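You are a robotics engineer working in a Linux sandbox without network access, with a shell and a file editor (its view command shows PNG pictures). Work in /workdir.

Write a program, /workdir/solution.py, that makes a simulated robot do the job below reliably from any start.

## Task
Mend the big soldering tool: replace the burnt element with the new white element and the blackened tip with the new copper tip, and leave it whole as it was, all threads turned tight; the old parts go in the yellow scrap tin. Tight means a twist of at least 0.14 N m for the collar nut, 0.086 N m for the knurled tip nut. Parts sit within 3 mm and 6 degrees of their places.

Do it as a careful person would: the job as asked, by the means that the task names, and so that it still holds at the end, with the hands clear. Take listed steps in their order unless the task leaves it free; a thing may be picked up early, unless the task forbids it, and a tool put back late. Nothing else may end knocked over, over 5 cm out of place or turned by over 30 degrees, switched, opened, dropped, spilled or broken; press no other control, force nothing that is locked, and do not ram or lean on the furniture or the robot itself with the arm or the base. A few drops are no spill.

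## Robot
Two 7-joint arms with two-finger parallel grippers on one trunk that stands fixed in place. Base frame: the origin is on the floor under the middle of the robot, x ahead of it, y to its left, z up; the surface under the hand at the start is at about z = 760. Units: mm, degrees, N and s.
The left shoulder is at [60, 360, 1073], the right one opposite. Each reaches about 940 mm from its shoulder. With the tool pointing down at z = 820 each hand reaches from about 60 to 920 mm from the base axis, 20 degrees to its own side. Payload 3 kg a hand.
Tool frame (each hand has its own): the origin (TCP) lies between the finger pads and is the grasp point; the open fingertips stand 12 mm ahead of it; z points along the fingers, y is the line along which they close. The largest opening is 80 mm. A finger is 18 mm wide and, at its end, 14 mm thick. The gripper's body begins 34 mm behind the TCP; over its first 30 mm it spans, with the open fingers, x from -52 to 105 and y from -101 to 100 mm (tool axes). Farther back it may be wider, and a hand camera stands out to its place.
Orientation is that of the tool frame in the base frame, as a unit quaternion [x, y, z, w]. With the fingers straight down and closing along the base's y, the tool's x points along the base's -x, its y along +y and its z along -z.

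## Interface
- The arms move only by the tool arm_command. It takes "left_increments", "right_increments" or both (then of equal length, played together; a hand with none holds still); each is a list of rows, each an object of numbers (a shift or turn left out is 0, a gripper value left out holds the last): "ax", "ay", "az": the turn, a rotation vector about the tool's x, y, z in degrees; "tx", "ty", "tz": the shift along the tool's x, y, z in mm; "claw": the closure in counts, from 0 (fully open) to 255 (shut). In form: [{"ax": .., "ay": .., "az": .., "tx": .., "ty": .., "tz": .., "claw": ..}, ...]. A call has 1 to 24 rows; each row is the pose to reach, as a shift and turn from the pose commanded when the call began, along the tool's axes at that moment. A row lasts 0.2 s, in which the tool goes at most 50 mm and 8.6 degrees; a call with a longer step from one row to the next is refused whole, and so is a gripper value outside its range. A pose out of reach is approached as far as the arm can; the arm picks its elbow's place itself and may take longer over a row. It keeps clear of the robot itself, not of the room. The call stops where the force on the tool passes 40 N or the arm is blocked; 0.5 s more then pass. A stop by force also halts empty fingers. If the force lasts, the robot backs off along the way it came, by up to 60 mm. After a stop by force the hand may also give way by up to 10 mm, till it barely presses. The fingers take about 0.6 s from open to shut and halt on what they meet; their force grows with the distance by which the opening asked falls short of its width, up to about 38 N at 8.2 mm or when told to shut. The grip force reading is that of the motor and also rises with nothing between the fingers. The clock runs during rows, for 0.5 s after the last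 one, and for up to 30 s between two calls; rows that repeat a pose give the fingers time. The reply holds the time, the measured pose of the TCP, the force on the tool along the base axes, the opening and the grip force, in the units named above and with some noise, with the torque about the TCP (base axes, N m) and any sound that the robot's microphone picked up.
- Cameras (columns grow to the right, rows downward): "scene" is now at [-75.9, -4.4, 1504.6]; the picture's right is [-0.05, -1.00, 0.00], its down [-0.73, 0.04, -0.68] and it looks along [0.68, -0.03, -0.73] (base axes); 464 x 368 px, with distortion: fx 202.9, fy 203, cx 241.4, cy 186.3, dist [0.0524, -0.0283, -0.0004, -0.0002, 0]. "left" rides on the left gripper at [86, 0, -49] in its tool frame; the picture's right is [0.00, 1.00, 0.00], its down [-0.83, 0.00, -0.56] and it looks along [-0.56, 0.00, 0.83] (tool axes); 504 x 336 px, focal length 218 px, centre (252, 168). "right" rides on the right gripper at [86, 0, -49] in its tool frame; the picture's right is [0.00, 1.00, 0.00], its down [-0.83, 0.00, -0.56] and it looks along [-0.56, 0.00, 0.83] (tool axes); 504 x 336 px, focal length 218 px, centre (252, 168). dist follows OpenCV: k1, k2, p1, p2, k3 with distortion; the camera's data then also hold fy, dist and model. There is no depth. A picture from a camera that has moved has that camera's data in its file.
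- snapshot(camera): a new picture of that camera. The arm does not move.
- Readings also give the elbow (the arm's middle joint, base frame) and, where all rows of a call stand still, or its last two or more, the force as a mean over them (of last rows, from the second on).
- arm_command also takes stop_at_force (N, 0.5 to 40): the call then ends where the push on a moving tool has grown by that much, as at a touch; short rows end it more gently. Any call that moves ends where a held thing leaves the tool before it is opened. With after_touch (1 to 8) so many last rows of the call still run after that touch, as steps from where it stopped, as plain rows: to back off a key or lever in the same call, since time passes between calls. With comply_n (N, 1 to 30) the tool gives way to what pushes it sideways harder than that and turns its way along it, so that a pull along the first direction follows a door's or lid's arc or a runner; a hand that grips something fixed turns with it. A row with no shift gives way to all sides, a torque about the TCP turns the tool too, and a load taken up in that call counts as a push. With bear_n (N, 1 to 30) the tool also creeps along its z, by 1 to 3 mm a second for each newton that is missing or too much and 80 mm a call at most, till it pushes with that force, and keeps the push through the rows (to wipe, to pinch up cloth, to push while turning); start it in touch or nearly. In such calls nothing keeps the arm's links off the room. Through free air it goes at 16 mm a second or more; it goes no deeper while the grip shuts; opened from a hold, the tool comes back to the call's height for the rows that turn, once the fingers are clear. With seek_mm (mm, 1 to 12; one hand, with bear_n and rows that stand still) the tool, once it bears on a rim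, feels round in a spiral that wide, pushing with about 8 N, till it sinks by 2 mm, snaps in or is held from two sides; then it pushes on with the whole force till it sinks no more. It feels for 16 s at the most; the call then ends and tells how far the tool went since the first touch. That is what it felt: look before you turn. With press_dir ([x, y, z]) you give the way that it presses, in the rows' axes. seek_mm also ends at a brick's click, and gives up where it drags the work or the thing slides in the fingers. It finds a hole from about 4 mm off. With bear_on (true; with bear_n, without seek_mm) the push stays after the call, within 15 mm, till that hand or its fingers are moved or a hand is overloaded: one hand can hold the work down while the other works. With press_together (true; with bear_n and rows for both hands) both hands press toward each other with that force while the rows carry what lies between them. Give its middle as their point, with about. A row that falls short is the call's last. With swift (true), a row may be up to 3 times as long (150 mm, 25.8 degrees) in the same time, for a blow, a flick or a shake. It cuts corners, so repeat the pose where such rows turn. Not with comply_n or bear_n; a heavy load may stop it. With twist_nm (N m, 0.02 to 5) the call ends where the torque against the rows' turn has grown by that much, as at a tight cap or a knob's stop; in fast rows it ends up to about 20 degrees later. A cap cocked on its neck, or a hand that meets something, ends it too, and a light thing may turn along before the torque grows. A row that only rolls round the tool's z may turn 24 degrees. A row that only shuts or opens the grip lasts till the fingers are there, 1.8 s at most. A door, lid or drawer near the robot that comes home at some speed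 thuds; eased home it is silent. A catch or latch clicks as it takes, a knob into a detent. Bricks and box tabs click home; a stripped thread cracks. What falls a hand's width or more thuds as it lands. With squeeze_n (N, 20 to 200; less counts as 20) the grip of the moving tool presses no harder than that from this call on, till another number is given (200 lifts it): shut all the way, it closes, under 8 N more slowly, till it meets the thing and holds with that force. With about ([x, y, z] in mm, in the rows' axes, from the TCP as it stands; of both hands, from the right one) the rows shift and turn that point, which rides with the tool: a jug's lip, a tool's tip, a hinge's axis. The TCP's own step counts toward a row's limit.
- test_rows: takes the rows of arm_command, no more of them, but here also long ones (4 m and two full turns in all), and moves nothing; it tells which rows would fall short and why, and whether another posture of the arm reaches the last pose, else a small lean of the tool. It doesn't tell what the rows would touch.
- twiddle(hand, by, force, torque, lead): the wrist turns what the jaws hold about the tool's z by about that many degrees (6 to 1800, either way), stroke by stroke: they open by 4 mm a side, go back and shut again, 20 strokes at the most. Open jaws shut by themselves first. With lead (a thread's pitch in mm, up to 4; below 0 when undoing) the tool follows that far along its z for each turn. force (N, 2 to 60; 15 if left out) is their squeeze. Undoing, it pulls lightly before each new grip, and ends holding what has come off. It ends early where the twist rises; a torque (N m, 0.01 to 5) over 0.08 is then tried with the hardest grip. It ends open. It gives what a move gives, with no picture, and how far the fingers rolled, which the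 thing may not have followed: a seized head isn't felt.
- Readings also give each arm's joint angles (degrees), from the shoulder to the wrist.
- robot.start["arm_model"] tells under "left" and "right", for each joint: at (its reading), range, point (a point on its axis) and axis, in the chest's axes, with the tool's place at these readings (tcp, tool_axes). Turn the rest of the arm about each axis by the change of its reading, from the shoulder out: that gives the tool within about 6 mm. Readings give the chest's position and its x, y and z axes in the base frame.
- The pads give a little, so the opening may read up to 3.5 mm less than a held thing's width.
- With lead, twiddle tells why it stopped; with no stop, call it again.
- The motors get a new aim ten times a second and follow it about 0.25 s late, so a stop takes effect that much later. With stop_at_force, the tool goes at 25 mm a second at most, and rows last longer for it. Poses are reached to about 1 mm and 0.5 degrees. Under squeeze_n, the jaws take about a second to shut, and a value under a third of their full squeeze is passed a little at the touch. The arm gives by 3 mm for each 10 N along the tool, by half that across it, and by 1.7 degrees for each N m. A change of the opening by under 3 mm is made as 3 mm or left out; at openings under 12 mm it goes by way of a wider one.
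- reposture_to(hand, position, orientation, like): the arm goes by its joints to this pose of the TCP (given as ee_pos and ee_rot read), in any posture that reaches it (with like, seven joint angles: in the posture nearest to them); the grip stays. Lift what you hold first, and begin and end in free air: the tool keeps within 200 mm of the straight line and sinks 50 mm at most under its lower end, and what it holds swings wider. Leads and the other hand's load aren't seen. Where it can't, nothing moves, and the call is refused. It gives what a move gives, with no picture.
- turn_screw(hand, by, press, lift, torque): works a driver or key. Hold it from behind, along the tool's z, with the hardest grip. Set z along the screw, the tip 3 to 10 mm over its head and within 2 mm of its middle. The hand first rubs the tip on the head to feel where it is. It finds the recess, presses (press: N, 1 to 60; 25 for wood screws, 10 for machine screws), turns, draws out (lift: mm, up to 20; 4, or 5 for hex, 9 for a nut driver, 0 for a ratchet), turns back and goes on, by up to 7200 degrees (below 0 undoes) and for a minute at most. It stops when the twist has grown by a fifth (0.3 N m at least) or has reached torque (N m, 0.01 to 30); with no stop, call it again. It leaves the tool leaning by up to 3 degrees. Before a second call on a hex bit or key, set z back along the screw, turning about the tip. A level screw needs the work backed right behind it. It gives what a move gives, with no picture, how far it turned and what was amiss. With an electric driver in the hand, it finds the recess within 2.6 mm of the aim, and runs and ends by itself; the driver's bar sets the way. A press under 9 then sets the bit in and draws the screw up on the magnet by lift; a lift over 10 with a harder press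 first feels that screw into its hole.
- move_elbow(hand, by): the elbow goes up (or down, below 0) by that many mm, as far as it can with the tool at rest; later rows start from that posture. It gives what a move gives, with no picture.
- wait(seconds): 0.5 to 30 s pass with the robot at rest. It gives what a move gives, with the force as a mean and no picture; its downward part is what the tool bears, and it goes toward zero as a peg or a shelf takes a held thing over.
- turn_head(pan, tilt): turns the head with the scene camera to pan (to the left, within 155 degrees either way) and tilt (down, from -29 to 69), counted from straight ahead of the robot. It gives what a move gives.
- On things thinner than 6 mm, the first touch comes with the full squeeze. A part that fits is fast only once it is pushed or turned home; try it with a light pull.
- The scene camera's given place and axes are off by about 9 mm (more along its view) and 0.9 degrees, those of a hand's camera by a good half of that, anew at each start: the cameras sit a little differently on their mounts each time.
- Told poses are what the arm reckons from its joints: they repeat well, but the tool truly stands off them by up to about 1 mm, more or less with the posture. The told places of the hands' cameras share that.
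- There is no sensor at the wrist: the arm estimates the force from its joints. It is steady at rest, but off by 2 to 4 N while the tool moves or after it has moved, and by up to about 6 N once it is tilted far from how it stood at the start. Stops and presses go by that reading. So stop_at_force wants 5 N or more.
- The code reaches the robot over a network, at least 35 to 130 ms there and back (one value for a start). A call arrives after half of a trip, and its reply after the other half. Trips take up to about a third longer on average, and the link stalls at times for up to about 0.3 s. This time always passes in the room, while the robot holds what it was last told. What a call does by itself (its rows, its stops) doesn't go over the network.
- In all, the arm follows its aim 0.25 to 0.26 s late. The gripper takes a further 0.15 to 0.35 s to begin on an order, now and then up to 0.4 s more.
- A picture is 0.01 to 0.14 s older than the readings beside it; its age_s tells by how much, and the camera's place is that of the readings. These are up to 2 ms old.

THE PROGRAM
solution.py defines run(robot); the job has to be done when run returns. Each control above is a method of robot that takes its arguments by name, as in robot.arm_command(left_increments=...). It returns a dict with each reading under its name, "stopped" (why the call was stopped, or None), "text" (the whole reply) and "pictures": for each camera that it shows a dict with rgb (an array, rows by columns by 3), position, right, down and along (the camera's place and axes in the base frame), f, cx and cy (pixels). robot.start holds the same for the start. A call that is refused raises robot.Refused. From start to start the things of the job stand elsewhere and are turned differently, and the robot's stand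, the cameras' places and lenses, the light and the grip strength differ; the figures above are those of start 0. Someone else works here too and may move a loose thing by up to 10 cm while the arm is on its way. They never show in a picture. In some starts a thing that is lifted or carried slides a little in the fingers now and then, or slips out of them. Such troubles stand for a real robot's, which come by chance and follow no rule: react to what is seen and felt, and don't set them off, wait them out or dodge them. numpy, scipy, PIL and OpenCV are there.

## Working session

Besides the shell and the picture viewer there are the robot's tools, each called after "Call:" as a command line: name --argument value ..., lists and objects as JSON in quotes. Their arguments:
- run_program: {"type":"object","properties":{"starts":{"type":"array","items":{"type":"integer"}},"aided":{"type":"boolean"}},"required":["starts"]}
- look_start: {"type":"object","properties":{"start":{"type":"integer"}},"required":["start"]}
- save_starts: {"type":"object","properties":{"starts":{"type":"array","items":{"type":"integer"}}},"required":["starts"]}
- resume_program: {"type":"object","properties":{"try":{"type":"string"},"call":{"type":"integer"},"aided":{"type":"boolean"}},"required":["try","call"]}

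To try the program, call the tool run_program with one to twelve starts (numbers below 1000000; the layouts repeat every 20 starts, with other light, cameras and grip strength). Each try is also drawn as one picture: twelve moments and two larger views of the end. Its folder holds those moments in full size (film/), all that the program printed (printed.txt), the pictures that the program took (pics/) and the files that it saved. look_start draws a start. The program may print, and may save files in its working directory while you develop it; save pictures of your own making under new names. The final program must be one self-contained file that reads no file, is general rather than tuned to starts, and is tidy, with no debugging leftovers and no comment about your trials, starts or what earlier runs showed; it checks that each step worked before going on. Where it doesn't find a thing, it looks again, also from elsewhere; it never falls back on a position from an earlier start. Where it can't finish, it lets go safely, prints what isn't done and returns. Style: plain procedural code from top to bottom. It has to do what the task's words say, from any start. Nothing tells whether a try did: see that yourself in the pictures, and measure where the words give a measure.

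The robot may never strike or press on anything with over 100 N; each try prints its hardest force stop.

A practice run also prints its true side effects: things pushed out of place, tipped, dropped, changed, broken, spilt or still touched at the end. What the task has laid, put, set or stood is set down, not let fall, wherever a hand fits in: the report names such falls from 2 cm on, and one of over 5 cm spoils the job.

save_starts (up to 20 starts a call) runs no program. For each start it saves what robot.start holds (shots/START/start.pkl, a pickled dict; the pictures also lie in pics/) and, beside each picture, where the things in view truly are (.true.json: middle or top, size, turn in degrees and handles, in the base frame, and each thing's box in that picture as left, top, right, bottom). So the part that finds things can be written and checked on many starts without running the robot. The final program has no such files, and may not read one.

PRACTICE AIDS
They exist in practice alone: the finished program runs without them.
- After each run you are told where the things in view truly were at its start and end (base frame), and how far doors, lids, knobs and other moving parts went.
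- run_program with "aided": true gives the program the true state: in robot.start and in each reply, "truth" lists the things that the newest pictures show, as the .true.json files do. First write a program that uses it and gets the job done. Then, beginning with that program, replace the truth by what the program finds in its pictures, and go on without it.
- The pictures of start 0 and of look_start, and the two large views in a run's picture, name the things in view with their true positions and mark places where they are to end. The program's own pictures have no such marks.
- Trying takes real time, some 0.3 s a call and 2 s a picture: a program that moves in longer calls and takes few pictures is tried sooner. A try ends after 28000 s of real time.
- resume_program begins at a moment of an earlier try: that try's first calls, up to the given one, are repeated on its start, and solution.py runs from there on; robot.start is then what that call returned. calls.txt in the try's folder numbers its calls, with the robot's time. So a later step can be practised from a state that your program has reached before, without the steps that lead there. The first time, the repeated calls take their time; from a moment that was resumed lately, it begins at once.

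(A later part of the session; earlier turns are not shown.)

```bash
cd /workdir; for s in 40 47; do echo == $s; grep -n "STEP tighten the collar" runs/034_start$s/log.txt; awk '/STEP tighten the collar/{f=1} f' runs/034_start$s/log.txt | cut -c1-200 | tail -75; done
```

```text
== 40
988:  # STEP tighten the collar nut
784 jaws<grip_collar<tighten_collar p 559.5,-140.9,878.5 y175 t-77 e -2.7,1.3,-0.4 er 0.1,-0,0.3 F 2,11.7,-0.5 M -0.46,0.26,0.63 w 38.0 g 33.8
      T collar:566,-142,857-889/-52/0
785 swing<tighten_collar<close_up p 563.6,-135.4,878.1 y85 t-77 e -1.8,4,-0.3 er 0.3,0.1,21.5 F 8.1,20.9,0.6 M -0.17,0.36,0.22 w 38.0 g 33.4 twist_nm=0.6
     | right hand out of reach, approached as far as the arm can: row 11 (row 11: joint 1, 2 at its end (1 is at the 
      T collar:566,-142,857-889/-120/0
786 swing<tighten_collar<close_up p 563.6,-135.4,878.1 y94 t-77 e -1.4,4,-0.5 er 0.3,0.2,12.4 F 9.7,26.3,0 M -0.48,0.48,0.18 w 38.0 g 33.9
     | right hand out of reach, approached as far as the arm can: row 1 (row 1: joint 1, 2 at its end (1 is at the sh
      T collar:566,-142,857-889/-121/0
  # TIGHTEN 1088 2 [-0.48, 0.48, 0.18] true [0.8 0.4 5. ] yaw -121 tilt 0
787 jaws<tighten_collar<close_up p 563.5,-135.8,878.2 y106 t-77 e -0.1,-0.4,0.1 er 0.2,0.1,0.8 F 1.9,-4.7,0.4 M -0.22,0.25,0.05 w 54.0 g 0.2
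      T collar:566,-142,857-889/-120/0
788 swing<tighten_collar<close_up p 561.9,-143.3,877.6 y175 t-77 e -0.3,-1.1,-1 er -0.1,-0.1,1.1 F 3.5,-4.1,-0.7 M -0.29,0.48,0.32 w 54.0 g 0.0
789 jaws<grip_collar<tighten_collar p 561.7,-141.1,878.2 y175 t-77 e -0.5,1.1,-0.4 er 0.1,-0,1.1 F 2.6,-2.1,-0.3 M -0.19,0.36,0.48 w 38.8 g 34.3
      T collar:566,-142,857-889/-118/0
790 swing<tighten_collar<close_up p 564,-137.4,877.7 y85 t-77 e -1.4,2,-0.4 er 0.2,0.3,22.6 F 8,8.1,-0.2 M -0.32,0.35,0.23 w 38.8 g 34.4 twist_nm=0.6
     | right hand out of reach, approached as far as the arm can: row 11 (row 11: joint 1, 2 at its end (1 is at the 
      T collar:566,-142,857-888/174/0
791 swing<tighten_collar<close_up p 564.1,-137.4,877.7 y95 t-77 e -0.8,2,-0.5 er 0.2,0.3,12.3 F 11.6,11.2,-0.2 M -0.49,0.51,0.19 w 38.8 g 34.5
     | right hand out of reach, approached as far as the arm can: row 1 (row 1: joint 1, 2 at its end (1 is at the sh
      T collar:566,-142,857-888/173/0
  # TIGHTEN 1020 3 [-0.49, 0.51, 0.19] true [0.8 0.4 5. ] yaw 173 tilt 0
792 jaws<tighten_collar<close_up p 564,-137.5,877.7 y107 t-77 e -0.1,-0.1,0 er 0,0.1,-0.2 F 1,-5.6,-1 M -0.28,0.19,0.14 w 53.8 g 0.1
      T collar:566,-142,857-888/172/0
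793 swing<tighten_collar<close_up p 562.9,-146.1,879.4 y128 t-77 e -0.4,-6.1,1.2 er -0.1,-0.4,-0.1 F 1.9,-4.7,1 M -0.2,0.36,0.2 w 53.8 g 0.1
794 look<collar_lift<tighten_collar p 520.8,-92.6,891.4 y128 t-77 e -0.3,-6.1,0.6 er 0.2,-0.2,-0.3 F 2.7,-4.6,0.4 M -0.14,0.46,0.38 w 57.8 g 0.0
795 snap right look<collar_lift<tighten_collar
  # COLLAR 93.4 0.38 true [0.8 0.4 5. ] yaw 172 tilt 0
796 close_in<tighten_collar<close_up p 550.6,-130.8,883.6 y128 t-77 e -0.7,-6,1.4 er 0,-0.3,-0.1 F 1.6,-4.5,0.1 M -0.27,0.32,0.14 w 57.8 g 0.0
797 close_in<tighten_collar<close_up p 563.5,-140.2,877.6 y128 t-77 e 0.2,-0.2,-0.1 er -0,-0.2,-0.2 F 2.4,-4.7,0.3 M -0.22,0.41,0.11 w 57.8 g 0.0 stop_at_force=12
798 swing<tighten_collar<close_up p 561.7,-141.9,876.7 y175 t-77 e -0.5,0.3,-1 er 0.3,-0.2,0.1 F 2.4,-3.9,-0.3 M -0.29,0.3,0.19 w 57.8 g 0.1
799 jaws<grip_collar<tighten_collar p 562.3,-141,877.1 y175 t-77 e 0.1,1.2,-0.6 er 0.3,-0.2,-0.1 F 1.6,-1.4,-0.1 M -0.24,0.26,0.31 w 38.8 g 33.7
      T collar:566,-142,857-888/173/0
800 swing<tighten_collar<close_up p 564.1,-138,876.3 y85 t-77 e -1.3,1.4,-0.9 er 0.3,0,22.6 F 4.9,5.9,0.6 M -0.35,0.22,0.32 w 38.8 g 33.9 twist_nm=0.6
     | right hand out of reach, approached as far as the arm can: row 11 (row 11: joint 1, 2 at its end (1 is at the 
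      T collar:566,-142,856-888/105/0
801 swing<tighten_collar<close_up p 564.1,-138,876.3 y95 t-77 e -0.8,1.4,-1 er 0.2,0,12.6 F 8.6,9.3,0.4 M -0.17,0.2,0.38 w 38.8 g 34.0
     | right hand out of reach, approached as far as the arm can: row 1 (row 1: joint 1, 2 at its end (1 is at the sh
  # TIGHTEN 868 1 [-0.17, 0.2, 0.38] true [0.8 0.4 4. ] yaw 105 tilt 0
802 jaws<tighten_collar<close_up p 564,-138.1,876.2 y108 t-77 e -0.1,-0.1,-0.1 er -0,0,-0.4 F 1.1,-4.5,0.8 M -0.04,0.35,0.17 w 54.0 g 0.0
      T collar:566,-142,856-888/104/0
803 swing<tighten_collar<close_up p 561.9,-147.3,877.9 y175 t-77 e -0.3,-5.1,0.6 er 0.2,-0.2,-0.2 F 3.3,-4.8,-1 M -0.26,0.25,0.44 w 54.0 g 0.2
804 jaws<grip_collar<tighten_collar p 560.9,-141.2,877.8 y175 t-77 e -1.3,1,0.5 er 0.3,-0,0.6 F 4.1,10.6,-0.5 M -0.44,0.19,0.58 w 38.8 g 34.0
      T collar:566,-142,856-888/110/0
805 swing<tighten_collar<close_up p 563.8,-137.1,877.6 y85 t-77 e -1.6,2.3,0.8 er 0.6,0.1,21.4 F 4.8,17.2,-0.7 M -0.4,0.47,0.2 w 38.8 g 33.7 twist_nm=0.6
     | right hand out of reach, approached as far as the arm can: row 11 (row 11: joint 1, 2 at its end (1 is at the 
      T collar:566,-142,856-888/40/0
806 swing<tighten_collar<close_up p 563.9,-137.1,877.6 y94 t-77 e -1.1,2.3,0.6 er 0.7,0,12.4 F 8.1,21.6,-0.7 M -0.38,0.48,0.23 w 38.8 g 34.1
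     | right hand out of reach, approached as far as the arm can: row 1 (row 1: joint 1, 2 at its end (1 is at the sh
  # TIGHTEN 800 2 [-0.38, 0.48, 0.23] true [0.8 0.4 4. ] yaw 40 tilt 0
807 jaws<tighten_collar<close_up p 563.9,-137.3,877.6 y106 t-76 e 0,-0.2,0 er -0.1,0.1,0.2 F 1.1,-4.2,-0.2 M -0.2,0.23,0.15 w 53.8 g 0.0
808 swing<tighten_collar<close_up p 561.5,-149.2,878 y175 t-77 e -0.7,-7,1 er -0.1,-0.3,-0.4 F 5.2,7.4,0.8 M -0.24,0.13,0.32 w 55.6 g 6.3
      T collar:566,-142,856-888/115/0
809 jaws<grip_collar<tighten_collar p 557.6,-140.8,878 y175 t-77 e -4.6,1.4,1 er -0.1,0.2,0.8 F 2.7,25.5,0.3 M -0.33,0.16,0.57 w 38.0 g 34.3
      T collar:566,-142,856-888/130/0
810 swing<tighten_collar<close_up p 562.8,-133.5,877.5 y85 t-77 e -2.6,5.9,1 er 0.3,0.2,20.5 F 7.7,33.9,-0.6 M -0.36,0.34,0.39 w 38.0 g 33.5 twist_nm=0.6
     | right hand out of reach, approached as far as the arm can: row 11 (row 11: joint 1, 2 at its end (1 is at the 
      T collar:566,-142,856-888/59/0
811 swing<tighten_collar<close_up p 562.8,-133.6,877.5 y107 t-76 e 0,0,0 er 0,0,0 F 4.2,3.5,0.1 M -0.62,0.25,0.19 w 38.0 g 33.7
     | right hand out of reach, approached as far as the arm can: row 1 (row 1: joint 1, 2 at its end (1 is at the sh
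     | stopped in row 2 (right hand): the force on the tool passed its limit at 44 N (the readings are from after the
      T collar:566,-142,856-888/60/0
  # TIGHTEN 730 3 [-0.62, 0.25, 0.19] true [0.8 0.4 4. ] yaw 60 tilt 0
812 jaws<tighten_collar<close_up p 562.7,-133.7,877.5 y107 t-76 e -0.1,-0.1,0 er 0,0,0.7 F 0.4,-3.6,0 M -0.3,0.12,0.18 w 54.0 g 0.0
      T collar:566,-142,856-888/61/0
813 swing<tighten_collar<close_up p 562.7,-133.6,877.5 y128 t-77 e -0.6,6.4,0.9 er 0.5,0.5,-20.7 F 0.5,-3.8,0.2 M -0.28,0.13,0.18 w 54.0 g 0.2
     | right hand out of reach, approached as far as the arm can: row 1 (row 1: joint 1, 2 at its end (1 is at the sh
814 look<collar_lift<tighten_collar p 562.7,-133.6,877.5 y128 t-77 e 41.6,-47.1,-13.3 er 0.5,0.5,-20.7 F 0.6,-3.7,0.3 M -0.26,0.13,0.17 w 58.0 g 0.0
     | right hand out of reach, approached as far as the arm can: row 1 (row 1: joint 1, 2 at its end (1 is at the sh
  # GIVEUP a move was stopped: out of reach
815 jaws<leave_collar<let_go p 562.7,-133.6,877.5 y108 t-76 e 0,0,0 er 0,0,0 F 0.5,-3.7,-0.1 M -0.31,0.12,0.18 w 58.0 g 0.0
816 leave_collar<let_go<run p 562.7,-133.6,877.5 y108 t-77 e 19,-59.1,-13.3 er 0.6,0.4,-0 F 0.6,-3.7,0.1 M -0.28,0.13,0.16 w 58.0 g 0.1
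     | right hand out of reach, approached as far as the arm can: row 1 (row 1: joint 1, 2 at its end (1 is at the sh
817 jaws<release<let_go p 562.7,-133.6,877.5 y108 t-76 e 0,0,0 er 0,0,0 F 0.5,-3.7,0.2 M -0.28,0.13,0.18 w 74.0 g 0.0
818 rise<let_go<run p 562.7,-133.6,877.5 y108 t-76 e 0,0,-13.5 er -0,0.1,-0 F 0.5,-3.6,0.2 M -0.28,0.13,0.18 w 74.0 g 0.0
     | right hand out of reach, approached as far as the arm can: row 1 (row 1: joint 1, 2 at its end (1 is at the sh
== 47
1021:  # STEP tighten the collar nut
      T collar:566,-142,857-889/-55/0
777 swing<tighten_collar<close_up p 564.3,-136.9,878.2 y85 t-77 e -0.7,2.5,-0.7 er 0.4,0.1,22.6 F 3.8,16.1,1.3 M 0.34,-0.12,0.21 w 38.5 g 35.9 twist_nm=0.6
     | right hand out of reach, approached as far as the arm can: row 11 (row 11: joint 1, 2 at its end (1 is at the 
      T collar:566,-142,857-888/-122/0
778 swing<tighten_collar<close_up p 564.4,-136.9,878.2 y95 t-77 e -0.1,2.5,-0.9 er 0.4,0.2,12.3 F 5.8,20.3,1.4 M 0.36,-0.1,0.23 w 38.5 g 36.0
     | right hand out of reach, approached as far as the arm can: row 1 (row 1: joint 1, 2 at its end (1 is at the sh
      T collar:566,-142,857-888/-123/0
  # TIGHTEN 1408 1 [0.36, -0.1, 0.23] true [1.2 0.4 6.3] yaw -123 tilt 0
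779 jaws<tighten_collar<close_up p 564.4,-137,878.1 y107 t-77 e 0,-0.1,-0.1 er -0.1,0.1,-0.2 F -4.2,5.1,1.2 M 0.31,0.03,0.21 w 54.4 g 0.0
780 swing<tighten_collar<close_up p 559.6,-148.4,879.1 y175 t-77 e -2.2,-6.2,0 er -0.1,0,-0.1 F -3.3,5.2,2 M 0.41,0.23,-0.27 w 54.7 g 1.3
      T collar:566,-142,857-888/-116/0
781 jaws<grip_collar<tighten_collar p 558.2,-140.7,879.9 y175 t-77 e -3.6,1.5,0.8 er -0.1,-0.1,0.5 F -2.7,19.8,2 M 0.27,0.1,-0.25 w 38.2 g 35.7
      T collar:566,-142,857-889/-107/0
782 swing<tighten_collar<close_up p 563.6,-134.8,879.5 y85 t-77 e -1.4,4.6,0.9 er 0.5,-0.1,21.6 F 8.1,33.1,1.1 M 0.1,0.15,0.37 w 38.2 g 36.2 twist_nm=0.6
     | right hand out of reach, approached as far as the arm can: row 11 (row 11: joint 1, 2 at its end (1 is at the 
      T collar:566,-142,857-888/-176/0
783 swing<tighten_collar<close_up p 563.6,-134.8,879.5 y94 t-77 e -1,4.6,0.8 er 0.4,-0.1,12.6 F 10.8,36.4,1.4 M 0.35,0.17,0.41 w 38.2 g 35.8
     | right hand out of reach, approached as far as the arm can: row 1 (row 1: joint 1, 2 at its end (1 is at the sh
      T collar:566,-142,857-888/-177/0
  # TIGHTEN 1340 2 [0.35, 0.17, 0.41] true [1.2 0.4 6.3] yaw -177 tilt 0
784 jaws<tighten_collar<close_up p 563.6,-135,879.6 y106 t-77 e 0,-0.2,0.1 er 0.1,0,0.8 F -4,4.1,1.6 M 0.26,-0.11,0.3 w 54.0 g 0.2
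      T collar:566,-142,857-888/-176/0
785 swing<tighten_collar<close_up p 559.2,-150,879 y175 t-77 e -2.6,-7.8,0.3 er -0,-0.2,-0.5 F 0.4,22.5,2.1 M 0.49,0.07,-0.45 w 56.9 g 9.3
      T collar:566,-142,857-889/-79/0
786 jaws<grip_collar<tighten_collar p 559.1,-140.9,878.7 y175 t-77 e -2.7,1.3,0 er -0.1,0,0.6 F -4.8,4.8,3.4 M 0.3,0.23,-0.47 w 41.4 g 2.7
     | stopped in row 1 (right hand): the force on the tool passed its limit at 52 N (the readings are from after the
      T collar:566,-142,857-889/-76/0
787 swing<tighten_collar<close_up p 561,-141.4,879.3 y85 t-77 e -4,-2,1.1 er 0.1,-0.1,22.4 F -1.6,5.8,2.4 M 0.37,-0.02,0.22 w 47.5 g 0.9 twist_nm=0.6
     | right hand out of reach, approached as far as the arm can: row 11 (row 11: joint 1, 2 at its end (1 is at the 
      T collar:566,-142,857-889/-87/0
788 swing<tighten_collar<close_up p 561.1,-141.9,879.1 y95 t-77 e -3.5,-2.5,0.8 er 0,-0.1,12.8 F -2,6.3,1.8 M 0.37,-0.06,0.24 w 47.5 g 0.9
     | right hand out of reach, approached as far as the arm can: row 1 (row 1: joint 1, 2 at its end (1 is at the sh
      T collar:566,-142,857-889/-88/0
  # TIGHTEN 1272 3 [0.37, -0.06, 0.24] true [1.2 0.4 6.3] yaw -88 tilt 0
789 jaws<tighten_collar<close_up p 560.4,-142,879.4 y108 t-77 e -0.7,-0.1,0.3 er -0,0,-0.2 F -3.5,4.6,1.1 M 0.39,-0.05,0.21 w 53.6 g 0.0
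790 swing<tighten_collar<close_up p 561.9,-140.2,878.3 y128 t-77 e -1,-0.2,-0 er -0,-0.1,0 F -4.2,4.9,0.9 M 0.25,-0.01,0.13 w 53.6 g 0.0
791 look<collar_lift<tighten_collar p 519.5,-86.4,890.2 y128 t-77 e -1.1,0.1,0.7 er 0.1,0,-0 F -3.8,6.2,1.4 M 0.41,-0.05,-0.18 w 57.6 g 0.0
792 snap right look<collar_lift<tighten_collar
  # COLLAR 96.2 0.34 true [1.2 0.4 6.3] yaw -88 tilt 0
793 close_in<tighten_collar<close_up p 550.5,-125,884.6 y128 t-77 e -0.4,-0.2,-0.5 er -0,-0.1,0 F -4.6,3.8,1.8 M 0.34,0.08,0.17 w 57.6 g 0.1
794 close_in<tighten_collar<close_up p 562.9,-139.9,881.1 y128 t-77 e -0,0.1,0.5 er 0.1,-0.1,-0.2 F -4.3,3.2,0.9 M 0.37,-0.05,0.06 w 57.6 g 0.1 stop_at_force=12
795 swing<tighten_collar<close_up p 560.9,-142.1,880.7 y175 t-77 e -0.9,0.1,0.1 er 0.1,0.2,0.2 F -5.4,3.4,3 M 0.43,0.27,-0.36 w 57.6 g 0.1
796 jaws<grip_collar<tighten_collar p 560.7,-140.8,881.1 y175 t-77 e -1.1,1.4,0.5 er 0.1,0.3,0.1 F -7.4,5.6,2.9 M 0.37,0.24,-0.32 w 38.5 g 35.8
      T collar:566,-142,857-889/-86/0
797 swing<tighten_collar<close_up p 564.1,-136.9,881 y85 t-77 e -0.9,2.5,0.9 er 0.6,0.1,22.8 F 5.5,15.1,1.2 M 0.35,-0.12,0.17 w 38.5 g 35.9 twist_nm=0.6
     | right hand out of reach, approached as far as the arm can: row 11 (row 11: joint 1, 2 at its end (1 is at the 
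      T collar:566,-142,857-888/-153/0
798 swing<tighten_collar<close_up p 564.1,-136.9,881 y95 t-77 e -0.4,2.5,0.7 er 0.5,0.1,12.8 F 8.5,19.9,1.2 M 0.32,-0.16,0.17 w 38.5 g 36.3
     | right hand out of reach, approached as far as the arm can: row 1 (row 1: joint 1, 2 at its end (1 is at the sh
  # TIGHTEN 1624 1 [0.32, -0.16, 0.17] true [1.2 0.4 6.3] yaw -153 tilt 0
799 jaws<tighten_collar<close_up p 564,-136.9,880.9 y108 t-77 e -0.1,0,-0.1 er -0,0.1,-0.1 F -2.3,4.1,0.5 M 0.31,-0.07,0.1 w 54.4 g 0.1
800 swing<tighten_collar<close_up p 560.6,-147.7,880.5 y175 t-77 e -1.2,-5.5,0.2 er -0.2,0,-0.6 F -5.2,4,0.2 M 0.33,0.03,-0.45 w 54.4 g 0.1
      T collar:566,-142,857-888/-152/0
801 jaws<grip_collar<tighten_collar p 558.4,-140.6,880.5 y175 t-77 e -3.4,1.6,0.2 er -0,0.2,-0 F -7,21.5,1.9 M 0.26,0.12,-0.55 w 38.2 g 36.3
      T collar:566,-142,857-888/-142/0
802 swing<tighten_collar<close_up p 563.5,-134.5,880 y85 t-77 e -1.5,4.9,0.2 er 0.5,0,21.5 F 9.3,34.5,1.4 M 0.37,-0.1,0.21 w 38.2 g 35.8 twist_nm=0.6
     | right hand out of reach, approached as far as the arm can: row 11 (row 11: joint 1, 2 at its end (1 is at the 
      T collar:566,-142,856-888/150/0
803 swing<tighten_collar<close_up p 563.6,-134.5,880 y94 t-77 e -1,4.9,0.1 er 0.6,0.1,12.2 F 13.1,39.1,1.4 M 0.17,-0.05,0.29 w 38.2 g 35.6
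     | right hand out of reach, approached as far as the arm can: row 1 (row 1: joint 1, 2 at its end (1 is at the sh
      T collar:566,-142,856-888/149/0
  # TIGHTEN 1556 2 [0.17, -0.05, 0.29] true [1.2 0.4 5.3] yaw 149 tilt 0
804 jaws<tighten_collar<close_up p 563.5,-134.8,880.1 y106 t-76 e -0.1,-0.3,0.1 er 0,0.1,1.2 F -2,5.6,1.7 M 0.17,-0.11,0.04 w 54.0 g 0.1
      T collar:566,-142,856-888/150/0
805 swing<tighten_collar<close_up p 560.4,-150,880.6 y175 t-77 e -1.4,-7.8,0.7 er -0.3,-0.4,-0.5 F 1.6,23.3,1.1 M 0.43,0.18,-0.36 w 56.9 g 10.4
      T collar:566,-142,857-889/-109/0
806 jaws<grip_collar<tighten_collar p 557.6,-143.1,879.6 y175 t-77 e -4.2,-0.9,-0.3 er -0.3,-0.1,0.8 F -5.7,3.5,2.3 M 0.26,0.19,-0.38 w 45.7 g 0.1
     | stopped in row 1 (right hand): the force on the tool passed its limit at 50 N (the readings are from after the
      T collar:566,-142,857-889/-101/0
  # GIVEUP the collar nut is not between the fingers
807 jaws<leave_collar<let_go p 558.3,-141.5,881.2 y175 t-77 e -3.5,0.7,1.3 er -0.4,-0.1,0.7 F -5.4,4.2,2 M 0.23,0.12,-0.51 w 57.6 g 0.0
808 leave_collar<let_go<run p 490.1,-137.2,890.5 y175 t-77 e -3.7,-0.6,1 er -0.3,-0.2,0.8 F -4.1,4.4,2.5 M 0.45,0.33,-0.5 w 57.6 g 0.1
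809 leave_collar<let_go<run p 489.9,-136.2,1035.4 y175 t-77 e -3.9,0.4,0.7 er -0.4,0,0.8 F -5.5,3.7,2.2 M 0.34,0.13,-0.52 w 57.6 g 0.0
810 rise<leave_collar<let_go p 489.5,-136.3,1035.1 y175 t0 e -4.3,0.3,0.4 er 0.2,-0.4,0.9 F -0.8,0.5,0.7 M -0.08,-0.15,0.21 w 57.6 g 0.1
811 jaws<release<let_go p 489.7,-136.4,1035.6 y175 t0 e -4.1,0.2,0.9 er -0.2,-0.3,0.9 F -0.5,0,0.6 M 0.04,-0.14,0.24 w 73.4 g 0.0
```

```bash
cd /workdir && for s in 40 45 47 48; do echo == $s; grep -c "out of reach" runs/034_start$s/log.txt; grep -n "STEP\|GIVEUP\|CAUGHT\|COLLAR\|NUT\|BUILT\|DROPPED\|MISSED\|STUCK\|heard\|leant" runs/034_start$s/log.txt | cut -c1-150; done 2>&1 | head -220; ls runs/034_start40; head -5 runs/034_start40/calls.txt; cat dev/kin.py | head -80
```

```text
== 40
29
1:  # STEP find the tool and the parts
38:  # STEP undo the tip nut
55:     | heard: pop
182:  # STEP take off the tip nut
218:  # STEP take off the sleeve
254:  # STEP scrap the blackened tip
294:  # STEP undo the collar nut
299:  # COLLAR 90.7 0.35 true [ 0.8  0.4 -1. ] yaw -135 tilt 0
389:  # STEP lift off barrel, shield and collar
432:  # STEP take off the spacer
475:  # STEP scrap the burnt element
515:  # STEP fit the white element
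561:  # BUILT new element 2.7 0.22 true [ 0.8  0.4 -1. ] yaw -31 tilt 0
562:  # STEP push the element home
570:     | heard: snap
574:  # STEP put back the spacer
619:  # CAUGHT spacer 43.0
633:  # BUILT spacer 0.2 0.27 true [ 0.8  0.4 -1. ] yaw -102 tilt 0
634:  # STEP put back barrel, shield and collar
686:  # BUILT barrel -1.4 0.35 true [-0.2  0.4 -1. ] yaw -49 tilt 0
687:  # STEP fit the copper tip
737:  # BUILT new tip -0.9 0.40 true [-0.2  0.4 -0. ] yaw 45 tilt 0
738:  # STEP put back the sleeve
789:  # BUILT sleeve -1.2 0.19 true [-0.2 -0.6 -1. ] yaw -56 tilt 0
790:  # STEP put back the tip nut
832:  # CAUGHT tip nut 11.4
835:     | heard: pop
847:  # BUILT tip nut -0.8 0.24 true [-0.2  0.4 -1. ] yaw 167 tilt 0
848:  # STEP tighten the tip nut
987:  # NUT 0.1 0.23 true [ 0.8  1.4 -1. ] yaw -174 tilt 0
988:  # STEP tighten the collar nut
1003:  # STUCK head [-0.8  0.   7.2]
1013:  # COLLAR 95.4 0.40 true [0.8 0.4 6. ] yaw 118 tilt 0
1129:     | heard: snap
1189:  # BUILT head -2.7 0.36 true [ 0.8  0.4 -1. ] yaw -45 tilt 0
1195:  # COLLAR 96.0 0.38 true [0.8 0.4 6. ] yaw 111 tilt 0
1237:  # COLLAR 95.0 0.38 true [0.8 0.4 6. ] yaw 2 tilt 0
1279:  # COLLAR 93.4 0.38 true [0.8 0.4 5. ] yaw 172 tilt 0
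1321:  # GIVEUP a move was stopped: out of reach
== 45
0
1:  # STEP find the tool and the parts
38:  # STEP undo the tip nut
57:     | heard: pop
60:     | heard: snap
69:     | heard: pop
186:  # STEP take off the tip nut
228:  # STEP take off the sleeve
268:  # STEP scrap the blackened tip
311:  # STEP undo the collar nut
316:  # COLLAR 91.1 0.36 true [-0.8 -0.5  1.1] yaw -135 tilt 0
408:  # STEP lift off barrel, shield and collar
451:  # STEP take off the spacer
487:  # STEP scrap the burnt element
528:  # STEP fit the white element
577:  # BUILT new element 3.7 0.17 true [-0.8 -0.5  1.1] yaw -31 tilt 0
578:  # STEP push the element home
589:     | heard: snap
593:  # STEP put back the spacer
642:  # BUILT spacer 0.8 0.27 true [ 0.2 -0.5  1.1] yaw -118 tilt 0
643:  # STEP put back barrel, shield and collar
688:     | heard: pop
701:  # BUILT barrel 0.5 0.35 true [-0.8 -0.5  1.1] yaw -78 tilt 0
702:  # STEP fit the copper tip
752:  # BUILT new tip 1.9 0.34 true [-0.8 -0.5  2.1] yaw 46 tilt 0
753:  # STEP put back the sleeve
771:  # MISSED sleeve None 13.3
825:  # BUILT sleeve -0.1 0.19 true [0.2 0.5 1.1] yaw 58 tilt 0
826:  # STEP put back the tip nut
882:  # BUILT tip nut 0.0 0.25 true [-0.8 -0.5  1.1] yaw 125 tilt 0
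883:  # STEP tighten the tip nut
1021:  # NUT -0.5 0.24 true [0.2 0.5 1.1] yaw 125 tilt 0
1022:  # STEP tighten the collar nut
1038:  # STUCK head [-0.1 -0.1  6.9]
1048:  # COLLAR 95.6 0.36 true [-0.8 -0.5  6.1] yaw 150 tilt 0
1157:     | heard: snap
1206:     | heard: pop
1215:  # BUILT head 0.0 0.36 true [ 0.2 -0.5  1.1] yaw -45 tilt 0
1231:  # STUCK head [-0.7 -0.3  7. ]
1241:  # COLLAR 99.3 0.34 true [-0.8 -0.5  8.1] yaw 66 tilt 0
1310:     | heard: snap
1370:  # BUILT head -1.1 0.35 true [-0.8 -1.5  1.1] yaw -45 tilt 0
1376:  # COLLAR 100.0 0.37 true [-0.8 -0.5  8.1] yaw 69 tilt 0
1520:  # COLLAR 91.2 0.37 true [-0.8 -0.5  1.1] yaw -114 tilt 0
1525:  # STEP take the hand clear
1557:     | heard: pop
== 47
17
1:  # STEP find the tool and the parts
38:  # STEP undo the tip nut
67:     | heard: pop
70:     | heard: snap
80:     | heard: pop
194:  # STEP take off the tip nut
238:  # STEP take off the sleeve
277:  # STEP scrap the blackened tip
314:  # STEP undo the collar nut
319:  # COLLAR 89.3 0.37 true [1.2 0.4 0.3] yaw -135 tilt 0
412:  # STEP lift off barrel, shield and collar
454:  # STEP take off the spacer
495:  # STEP scrap the burnt element
535:  # STEP fit the white element
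587:  # BUILT new element -4.0 0.17 true [1.2 0.4 0.3] yaw -30 tilt 0
588:  # STEP push the element home
598:     | heard: snap
602:  # STEP put back the spacer
653:  # BUILT spacer 0.0 0.26 true [1.2 0.4 0.3] yaw -104 tilt 0
654:  # STEP put back barrel, shield and collar
710:  # BUILT barrel 0.0 0.32 true [1.2 1.4 0.3] yaw -55 tilt 0
711:  # STEP fit the copper tip
762:  # BUILT new tip 1.6 0.40 true [1.2 0.4 1.3] yaw 46 tilt 0
763:  # STEP put back the sleeve
817:  # BUILT sleeve -1.0 0.32 true [0.2 0.4 0.3] yaw -56 tilt 0
818:  # STEP put back the tip nut
865:  # CAUGHT tip nut 11.6
878:  # BUILT tip nut -1.4 0.29 true [1.2 0.4 0.3] yaw 165 tilt 0
879:  # STEP tighten the tip nut
918:     | heard: pop
1020:  # NUT 1.0 0.20 true [0.2 1.4 0.3] yaw 176 tilt 0
1021:  # STEP tighten the collar nut
1036:  # STUCK head [-0.9  0.1  6.8]
1046:  # COLLAR 97.6 0.37 true [1.2 0.4 7.3] yaw 131 tilt 0
1116:     | heard: snap
1176:  # BUILT head -1.1 0.35 true [1.2 0.4 0.3] yaw -24 tilt 0
1182:  # COLLAR 97.0 0.35 true [1.2 0.4 7.3] yaw 143 tilt 0
1220:  # COLLAR 95.0 0.37 true [1.2 0.4 6.3] yaw -58 tilt 0
1263:  # COLLAR 96.2 0.34 true [1.2 0.4 6.3] yaw -88 tilt 0
1294:  # GIVEUP the collar nut is not between the fingers
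== 48
0
1:  # STEP find the tool and the parts
38:  # STEP undo the tip nut
55:     | heard: pop
58:     | heard: snap
79:     | heard: pop
204:  # STEP take off the tip nut
245:  # STEP take off the sleeve
288:  # STEP scrap the blackened tip
327:  # STEP undo the collar nut
332:  # COLLAR 90.8 0.38 true [ 0.8  0.6 -0.2] yaw -90 tilt 0
423:  # STEP lift off barrel, shield and collar
463:  # STEP take off the spacer
505:  # STEP scrap the burnt element
543:  # STEP fit the white element
594:  # BUILT new element 2.0 0.20 true [ 0.8  0.6 -0.2] yaw 14 tilt 0
595:  # STEP push the element home
605:     | heard: snap
609:  # STEP put back the spacer
664:  # BUILT spacer 0.0 0.26 true [ 0.8  0.6 -0.2] yaw -45 tilt 0
665:  # STEP put back barrel, shield and collar
717:  # BUILT barrel 0.4 0.32 true [ 1.8  0.6 -0.2] yaw 12 tilt 0
718:  # STEP fit the copper tip
771:  # BUILT new tip 0.7 0.41 true [0.8 0.6 0.8] yaw 118 tilt 0
772:  # STEP put back the sleeve
824:  # BUILT sleeve -0.2 0.27 true [ 1.8  0.6 -0.2] yaw 21 tilt 0
825:  # STEP put back the tip nut
870:  # CAUGHT tip nut 11.4
884:  # BUILT tip nut 0.5 0.30 true [ 0.8  0.6 -0.2] yaw -139 tilt 0
885:  # STEP tighten the tip nut
908:     | heard: pop
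1030:  # NUT 0.3 0.27 true [ 0.8  0.6 -0.2] yaw -133 tilt 0
1031:  # STEP tighten the collar nut
1045:  # STUCK head [0.2 0.3 7.1]
1054:  # COLLAR 97.4 0.38 true [0.8 0.6 6.8] yaw 89 tilt 0
1128:     | heard: snap
1187:  # BUILT head -0.7 0.36 true [ 0.8  0.6 -0.2] yaw 30 tilt 0
1193:  # COLLAR 96.0 0.36 true [0.8 0.6 6.8] yaw -84 tilt 0
1299:  # COLLAR 90.2 0.39 true [ 0.8  0.6 -0.2] yaw 96 tilt 0
1304:  # STEP take the hand clear
1359:     | heard: pop
calls.txt
film
film.png
log.txt
pics
printed.txt
solution.py
views.pk
1 2.4 s arm_command
2 2.5 s snapshot
3 5.3 s arm_command
4 7.3 s arm_command
5 7.4 s snapshot
import numpy as np,pickle,math
from scipy.spatial.transform import Rotation as Rot
np.set_printoptions(precision=1,suppress=True,linewidth=200)
def rod(a,t):
    K=np.array([[0,-a[2],a[1]],[a[2],0,-a[0]],[-a[1],a[0],0]]);return np.eye(3)+math.sin(t)*K+(1-math.cos(t))*K@K
class Arm:
    def __init__(s,m,chest):
        s.at=np.array(m['at']);s.rng=np.array(m['range']);s.pt=np.array(m['point'])+chest;s.ax=np.array(m['axis']);s.ax/=np.linalg.norm(s.ax,axis=1)[:,None]
        s.tcp=np.array(m['tcp'])+chest;s.R=np.array(m['tool_axes']).T
    def fk(s,q):
        R=np.eye(3);t=np.zeros(3);P=[];A=[]
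        for i in range(7):
            P.append(R@s.pt[i]+t);A.append(R@s.ax[i])
            Q=rod(s.ax[i],math.radians(q[i]-s.at[i]));t=R@(s.pt[i]-Q@s.pt[i])+t;R=R@Q
        return R@s.tcp+t,R@s.R,np.array(P),np.array(A)
    def ik(s,p,R,q,w=0.0,n=60,ref=None):
        q=np.array(q,float);mid=s.rng.mean(1);half=(s.rng[:,1]-s.rng[:,0])/2
        for it in range(n):
            x,X,P,A=s.fk(q)
            e=np.r_[(p-x)/300,Rot.from_matrix(R@X.T).as_rotvec()]
            J=np.vstack([np.cross(A,x-P).T/300,A.T])
            Ji=J.T@np.linalg.inv(J@J.T+1e-3*np.eye(6))
            g=-w*((q-mid)/half)**5 if ref is None else -w*np.radians(q-ref)
            d=Ji@e+(np.eye(7)-Ji@J)@g*(it<n-8)
            d*=min(1,.4/max(1e-9,np.abs(d).max()))
            q=np.clip(q+np.degrees(d),s.rng[:,0],s.rng[:,1])
        return q,np.linalg.norm(e)
def down(yaw,tilt=0):
    return Rot.from_euler('z',yaw,degrees=True).as_matrix()@Rot.from_euler('y',-tilt,degrees=True).as_matrix()@np.diag([-1.,1,-1])
d=pickle.load(open('/workdir/shots/2/start.pkl','rb'))
ARM={h:Arm(d['arm_model'][h],np.array(d['chest position'])) for h in('left','right')}
```

```bash
cd /workdir && grep -n -B1 "out of reach" runs/034_start40/log.txt | cut -c1-170 | head -30; echo; sed -n 1003,1030p runs/034_start40/log.txt | cut -c1-170; echo ...; sed -n 1185,1215p runs/034_start40/log.txt | cut -c1-170; python3 - <<'E'
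import pickle
d=pickle.load(open('shots/0/start.pkl','rb'))
import numpy as np
np.set_printoptions(precision=1,suppress=True,linewidth=200)
m=d['arm_model']['right']
print(m['range']);print(np.array(m['point']));print(np.array(m['axis']).round(2));print(m['at'])
print([k for k in d])
E
```

```text
1016-654 swing<undo_collar<transfer p 563.1,-140.1,879.5 y85 t-77 e -2.3,-0.7,-0.2 er 0.1,0.1,23.1 F 1.2,-5.6,0.4 M -0.18,0.16,0.23 w 58.0 g 0.0
1017:     | right hand out of reach, approached as far as the arm can: row 4 (row 4: joint 1, 2 at its end (1 is at the sh
--
1024-658 swing<undo_collar<transfer p 564.5,-141.1,880.7 y85 t-77 e -0.9,-1.7,0.5 er -0.1,-0.1,22.5 F 1.5,-4.6,0.5 M -0.15,0.35,0.12 w 54.4 g 0.1
1025:     | right hand out of reach, approached as far as the arm can: row 11 (row 11: joint 1, 2 at its end (1 is at the 
--
1032-662 swing<undo_collar<transfer p 563.6,-142,880.7 y85 t-77 e -1.8,-2.6,-0 er 0.3,0.1,21.9 F 1.2,-5.1,0.1 M -0.15,0.46,0.1 w 54.2 g 0.0
1033:     | right hand out of reach, approached as far as the arm can: row 11 (row 11: joint 1, 2 at its end (1 is at the 
--
1040-666 swing<undo_collar<transfer p 564.5,-141.8,881.1 y85 t-77 e -0.9,-2.4,-0.1 er 0.2,-0.2,22.2 F 2,-4.6,-0.1 M -0.09,0.32,0.04 w 54.0 g 0.1
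1041:     | right hand out of reach, approached as far as the arm can: row 11 (row 11: joint 1, 2 at its end (1 is at the 
--
1048-670 swing<undo_collar<transfer p 563.6,-142.5,882.5 y85 t-77 e -1.8,-3.1,0.8 er 0,-0,22.2 F 1.7,-3.3,0.5 M -0.16,0.4,0.12 w 53.6 g 0.2
1049:     | right hand out of reach, approached as far as the arm can: row 11 (row 11: joint 1, 2 at its end (1 is at the 
--
1056-674 swing<undo_collar<transfer p 564.3,-141.2,881.7 y85 t-77 e -1.1,-1.8,-0.3 er 0.3,-0.1,22.4 F 0.5,-3.9,0 M -0.29,0.33,0.11 w 54.2 g 0.2
1057:     | right hand out of reach, approached as far as the arm can: row 11 (row 11: joint 1, 2 at its end (1 is at the 
--
1201-760 swing<tighten_collar<close_up p 564,-137.7,879.5 y85 t-77 e -1.4,1.7,-0.3 er 0.4,0.1,22.9 F 5.3,4.1,0 M -0.11,0.19,0.33 w 38.8 g 33.8 twist_nm=0.6
1202:     | right hand out of reach, approached as far as the arm can: row 11 (row 11: joint 1, 2 at its end (1 is at the 
--
1204-761 swing<tighten_collar<close_up p 564,-137.7,879.5 y95 t-77 e -0.9,1.7,-0.4 er 0.4,0.1,12.5 F 9.8,9.4,0 M -0.24,0.25,0.3 w 38.8 g 34.4
1205:     | right hand out of reach, approached as far as the arm can: row 1 (row 1: joint 1, 2 at its end (1 is at the sh
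--
1212-765 swing<tighten_collar<close_up p 563.7,-137.1,880.2 y85 t-77 e -1.7,2.3,0.8 er 0.3,-0,21.4 F 9.2,17.8,-0.6 M -0.31,0.47,0.27 w 38.8 g 33.8 twist_nm=0.6
1213:     | right hand out of reach, approached as far as the arm can: row 11 (row 11: joint 1, 2 at its end (1 is at the 
--
1215-766 swing<tighten_collar<close_up p 563.8,-137.3,880.3 y94 t-77 e -1.2,2.1,0.7 er 0.6,0.2,12.4 F 9,20.3,-0.1 M -0.25,0.35,0.23 w 38.6 g 34.0
1216:     | right hand out of reach, approached as far as the arm can: row 1 (row 1: joint 1, 2 at its end (1 is at the sh
--

  # STUCK head [-0.8  0.   7.2]
645 take<transfer<close_up p 565.1,-143.1,950.6 y-10 t0 e -0.1,-0.7,0.6 er 0,0.3,0.1 F -0.7,-1.5,-0.2 M 0.09,-0.02,0.18 w 20.0 g 33.7 stop_at_force=17
      T barrel:566,-143,876-939/-20/1 shield:566,-142,878-911/-19/1 copper:566,-144,922-980/74/1 sleeve:566,-144,940-958/-29/1 white:566,-142,850-916/-50/1 knurled:566,-1
646 jaws<take<transfer p 565.1,-143.1,950.6 y-10 t0 e -0.1,-0.7,0.6 er 0,0.3,0.1 F -0.3,-1.7,0.3 M 0.14,-0.05,0.18 w 36.0 g 0.0
      T barrel:566,-142,876-938/-20/0 shield:566,-142,878-910/-18/0 copper:566,-142,922-980/74/0 sleeve:566,-142,940-958/-29/0 knurled:566,-142,928-945/-174/0
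647 rise<face_collar<undo_collar p 565.5,-142.8,1035.8 y-10 t0 e 0.3,-0.4,-0.2 er 0,0.3,0.1 F 0.1,-1.6,-0.1 M 0.17,0.03,0.06 w 36.0 g 0.1
648 face_collar<undo_collar<transfer p 521.3,-87.1,1036.9 y128 t0 e 0.2,-0.6,0.9 er -0,0.3,-0 F -0.1,-1.8,0.5 M 0.17,0.05,-0.04 w 36.0 g 0.0
649 face_collar<undo_collar<transfer p 520.2,-85.3,1037.2 y128 t-77 e -0.9,1.2,1.2 er 0.6,0.6,0.1 F 1.6,-4.6,0.8 M -0.14,0.33,0.16 w 36.0 g 0.0
650 look<collar_lift<undo_collar p 520.6,-86.4,891 y128 t-77 e -0.5,0.1,0.2 er 0.2,0.4,0 F 2.6,-4.7,0 M -0.33,0.3,0.34 w 58.0 g 0.2
651 snap right look<collar_lift<undo_collar
  # COLLAR 95.4 0.40 true [0.8 0.4 6. ] yaw 118 tilt 0
652 close_in<undo_collar<transfer p 551,-125,884.6 y128 t-77 e -0.3,-0.2,0.4 er 0.2,0.4,0 F 1.6,-4.5,-1 M -0.34,0.36,0.21 w 58.0 g 0.1
653 close_in<undo_collar<transfer p 562.9,-139.6,879.7 y128 t-77 e -0.4,0.4,-0 er 0.2,-0,0 F 1.2,-4.5,-0.3 M -0.32,0.37,0.31 w 58.0 g 0.0 stop_at_force=12
654 swing<undo_collar<transfer p 563.1,-140.1,879.5 y85 t-77 e -2.3,-0.7,-0.2 er 0.1,0.1,23.1 F 1.2,-5.6,0.4 M -0.18,0.16,0.23 w 58.0 g 0.0
     | right hand out of reach, approached as far as the arm can: row 4 (row 4: joint 1, 2 at its end (1 is at the sh
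655 jaws<grip_collar<undo_collar p 564.6,-139.4,879.5 y108 t-77 e 1.5,0.7,0 er 0.2,-0.2,0.1 F 3.5,-2.6,-0.2 M -0.24,0.17,0.22 w 38.4 g 34.1
      T collar:566,-142,858-890/119/0
656 swing<undo_collar<transfer p 563.1,-141.2,880.2 y175 t-77 e 0.9,1,-0 er 0,-0.2,0 F 5.3,-0.1,0.6 M -0.24,0.35,0.31 w 38.4 g 34.2
      T barrel:566,-142,876-938/-19/0 shield:565,-141,878-910/-18/0 copper:566,-142,922-980/75/0 sleeve:566,-142,940-958/-28/0 white:566,-141,850-916/-50/0 collar:565,-14
657 jaws<undo_collar<transfer p 563.1,-141.6,879.9 y175 t-77 e 0.9,0.6,-0.3 er -0.1,-0.2,0.5 F 2.1,-4.8,-0.2 M -0.21,0.33,0.4 w 54.4 g 0.0
      T collar:565,-142,858-890/-173/0
658 swing<undo_collar<transfer p 564.5,-141.1,880.7 y85 t-77 e -0.9,-1.7,0.5 er -0.1,-0.1,22.5 F 1.5,-4.6,0.5 M -0.15,0.35,0.12 w 54.4 g 0.1
     | right hand out of reach, approached as far as the arm can: row 11 (row 11: joint 1, 2 at its end (1 is at the 
659 jaws<grip_collar<undo_collar p 564.7,-141,880.7 y108 t-77 e 0.2,0.1,0 er 0.1,-0.1,0.1 F 1.6,-4.6,0.4 M -0.2,0.35,0.11 w 38.2 g 33.7
      T collar:565,-142,858-890/-174/0
660 swing<undo_collar<transfer p 564.7,-141.6,880.9 y175 t-77 e 2.5,0.6,0.2 er 0.3,-0.4,-0 F 12.3,2.8,1.2 M -0.28,0.24,0.24 w 38.2 g 33.8
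      T collar:565,-142,858-890/-106/0 knurled:566,-142,928-945/-173/0
661 jaws<undo_collar<transfer p 564.6,-141.6,880.7 y175 t-77 e 2.4,0.6,-0 er 0.1,-0.2,0.3 F 2.4,-4.1,-0.2 M -0.37,0.37,0.29 w 54.2 g 0.1
...
      T copper:566,-142,922-980/49/0 sleeve:565,-142,940-958/-54/0
748 build_in<transfer<close_up p 565.1,-143.1,1026.1 y-10 t0 e -0.1,-0.7,0.1 er 0.1,-0.2,-0.1 F 0.9,-1.3,-0.5 M 0.09,0.06,0.03 w 35.8 g 0.0
749 look<build_in<transfer p 564.8,-142.7,1025.7 y-10 t0 e -0.4,-0.3,-0.3 er -0,-0.1,-0.1 F 0.5,-1.3,-0.1 M 0.05,0.01,0.03 w 35.8 g 0.0
750 snap right look<build_in<transfer
  # BUILT head -2.7 0.36 true [ 0.8  0.4 -1. ] yaw -45 tilt 0
751 rise<face_collar<tighten_collar p 565.3,-142.8,1035.6 y-10 t0 e 0.1,-0.4,-0.4 er 0.1,-0,-0.1 F 0.8,-1.7,-1.1 M 0.14,0.11,-0.04 w 35.8 g 0.1
752 face_collar<tighten_collar<close_up p 520.9,-86.3,1036.1 y128 t0 e -0.2,0.2,0.1 er 0.2,0.2,0.2 F 1.1,-1.8,-0.1 M 0.16,0,0.02 w 35.8 g 0.1
753 face_collar<tighten_collar<close_up p 521.3,-87,1036.2 y128 t-77 e 0.2,-0.5,0.2 er 0.2,0.1,-0.1 F 1.6,-5.1,0.3 M -0.15,0.31,0.21 w 35.8 g 0.2
754 look<collar_lift<tighten_collar p 521,-86.2,890.8 y128 t-77 e -0.1,0.3,0 er 0.1,-0,-0.1 F 1.4,-4.3,0.2 M -0.28,0.24,0.22 w 57.8 g 0.0
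755 snap right look<collar_lift<tighten_collar
  # COLLAR 96.0 0.38 true [0.8 0.4 6. ] yaw 111 tilt 0
756 close_in<tighten_collar<close_up p 550.9,-124.5,884.8 y128 t-77 e -0.4,0.3,-0 er 0,-0,-0.1 F 1.7,-4.4,0.1 M -0.22,0.32,0.21 w 57.8 g 0.0
757 close_in<tighten_collar<close_up p 562.9,-139.7,879.9 y128 t-77 e -0.4,0.3,-0.4 er 0.1,0,-0 F 1.3,-4.7,-0.2 M -0.31,0.29,0.21 w 57.8 g 0.1 stop_at_force=12
758 swing<tighten_collar<close_up p 561.8,-141.9,880.1 y175 t-77 e -0.4,0.3,-0.2 er -0.1,0.3,0.1 F 1.8,-4.7,-0.4 M -0.37,0.26,0.41 w 57.8 g 0.2
759 jaws<grip_collar<tighten_collar p 561.7,-140.8,880 y175 t-77 e -0.5,1.4,-0.3 er 0.3,0.4,0.3 F 1,-1.8,0.4 M -0.32,0.45,0.48 w 38.8 g 34.5
      T collar:566,-142,858-890/112/0
760 swing<tighten_collar<close_up p 564,-137.7,879.5 y85 t-77 e -1.4,1.7,-0.3 er 0.4,0.1,22.9 F 5.3,4.1,0 M -0.11,0.19,0.33 w 38.8 g 33.8 twist_nm=0.6
     | right hand out of reach, approached as far as the arm can: row 11 (row 11: joint 1, 2 at its end (1 is at the 
      T collar:566,-142,858-890/45/0
761 swing<tighten_collar<close_up p 564,-137.7,879.5 y95 t-77 e -0.9,1.7,-0.4 er 0.4,0.1,12.5 F 9.8,9.4,0 M -0.24,0.25,0.3 w 38.8 g 34.4
     | right hand out of reach, approached as far as the arm can: row 1 (row 1: joint 1, 2 at its end (1 is at the sh
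      T collar:566,-142,858-890/44/0
  # TIGHTEN 1336 1 [-0.24, 0.25, 0.3] true [0.8 0.4 6. ] yaw 44 tilt 0
762 jaws<tighten_collar<close_up p 563.9,-137.8,879.4 y108 t-77 e -0.1,-0.1,-0.1 er -0.2,0.1,-0.4 F 1.1,-4.4,-0.5 M -0.28,0.36,0.19 w 54.0 g 0.1
763 swing<tighten_collar<close_up p 561.8,-147.4,879.9 y175 t-77 e -0.4,-5.2,-0 er -0.1,0.1,-0.2 F 2.2,-4.8,-0.6 M -0.4,0.29,0.34 w 54.0 g 0.2
764 jaws<grip_collar<tighten_collar p 560.5,-140.8,880.7 y175 t-77 e -1.7,1.4,0.8 er -0.2,0,0.3 F 4.5,10.2,-0.1 M -0.31,0.29,0.4 w 38.8 g 34.4
      T collar:566,-142,858-890/49/0
765 swing<tighten_collar<close_up p 563.7,-137.1,880.2 y85 t-77 e -1.7,2.3,0.8 er 0.3,-0,21.4 F 9.2,17.8,-0.6 M -0.31,0.47,0.27 w 38.8 g 33.8 twist_nm=0.6
     | right hand out of reach, approached as far as the arm can: row 11 (row 11: joint 1, 2 at its end (1 is at the 
      T collar:566,-142,858-889/-21/0
766 swing<tighten_collar<close_up p 563.8,-137.3,880.3 y94 t-77 e -1.2,2.1,0.7 er 0.6,0.2,12.4 F 9,20.3,-0.1 M -0.25,0.35,0.23 w 38.6 g 34.0
[[-164.0, 164.0], [-99.0, 99.0], [-164.0, 164.0], [6.0, 174.0], [-164.0, 164.0], [-33.0, 179.0], [-209.0, 119.0]]
[[  60.  -360.     0. ]
 [  60.  -360.     0. ]
 [ -16.2 -350.2  306.5]
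 [  63.  -361.9  326.6]
 [ 451.1 -418.6  305.6]
 [ 451.1 -418.6  305.6]
 [ 538.1 -431.2  198.5]]
[[ 0.   0.   1. ]
 [ 0.1  1.   0. ]
 [-0.2  0.   1. ]
 [ 0.1  1.   0. ]
 [ 1.  -0.1 -0.3]
 [ 0.1  1.   0. ]
 [-0.   0.  -1. ]]
[-7.3, -14.07, -1.06, 119.25, -0.26, 74.85, -8.26]
['stopped', 'text', 't', 'left_ee_pos', 'left_ee_rot', 'left_ft_force', 'left_moment', 'left_gripper_width', 'left_finger_force', 'left_joint angles', 'left_elbow', 'right_ee_pos', 'right_ee_rot', 'right_ft_force', 'right_moment', 'right_gripper_width', 'right_finger_force', 'right_joint angles', 'right_elbow', 'chest position', 'chest axes', 'head pan, tilt', 'pictures', 'arm_model']
```

```bash
cd /workdir && cat dev/k3.py; cat runs/034_start40/printed.txt | head -20; ls runs/034_start40/film runs/034_start40/pics | head -30
```

```text
import sys; sys.path.insert(0,'dev')
from kin import *
A=ARM['right']
for T,u in (((450,-50),0),((450,-150),0),((636,-141),-45),((530,-35),-45),((530,-177),-45)):
    phi=math.degrees(math.atan2(T[1]+360,T[0]-60))
    print(T,u,'phi',round(phi))
    for name,off,tilt in (('camup75',180,-75),('camdn70',0,70)):
        q=A.at.copy()
        p=np.array([*T,1020.]); y0=phi-90
        for y in np.linspace(0,y0+off,12): q,e=A.ik(p,down(y),q,w=.1,ref=A.at)
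        for t in np.linspace(0,tilt,8): q,e=A.ik(p,down(y0+off,t),q,w=.1,ref=A.at)
        for z in np.linspace(1020,872,5): p[2]=z; q,e=A.ik(p,down(y0+off,tilt),q,w=.1,ref=A.at)
        q0=q.copy(); rows=[]
        for d in (-30,30):
            q=q0.copy()
            for k in range(0 if d<0 else 1,3):
                y=y0+d*k
                for s in np.linspace(-.75,0,4): q,e=A.ik(p,down(y+d*s*(k>0)+off,tilt),q,w=.05)
                P=A.fk(q)[2]; U=np.array([math.cos(math.radians(u)),math.sin(math.radians(u)),0])
                rows.append((y,'   %s rel u %4d rel phi %4d'%(name,y-u,y-phi),q.round(),'%.3f'%e,'elbow',P[3].round(),'wrist u,z',round((P[5]-p)@U),round(P[5][2])))
        for r in sorted(rows,key=lambda r:r[0]): print(*r[1:])
before press:nut-barrel/barrel 3:0/28 6:5/25 9:11/20 12:26/5
The part could not be set aside: a move was stopped: out of reach.
The hand could not be lifted clear: a move was stopped: out of reach.
Stopped because a move was stopped: out of reach. Not done: tighten the collar nut; take the hand clear.
runs/034_start40/film:
00_0s.png
01_49s.png
02_86s.png
03_137s.png
04_215s.png
05_298s.png
06_462s.png
07_600s.png
08_743s.png
09_917s.png
10_1073s.png
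11_1280s.png

runs/034_start40/pics:
000_left.json
000_left.png
000_right.json
000_right.png
000_scene.json
000_scene.png
002_scene.json
002_scene.png
005_right.json
005_right.png
008_right.json
008_right.png
010_right.json
010_right.png
012_right.json
```

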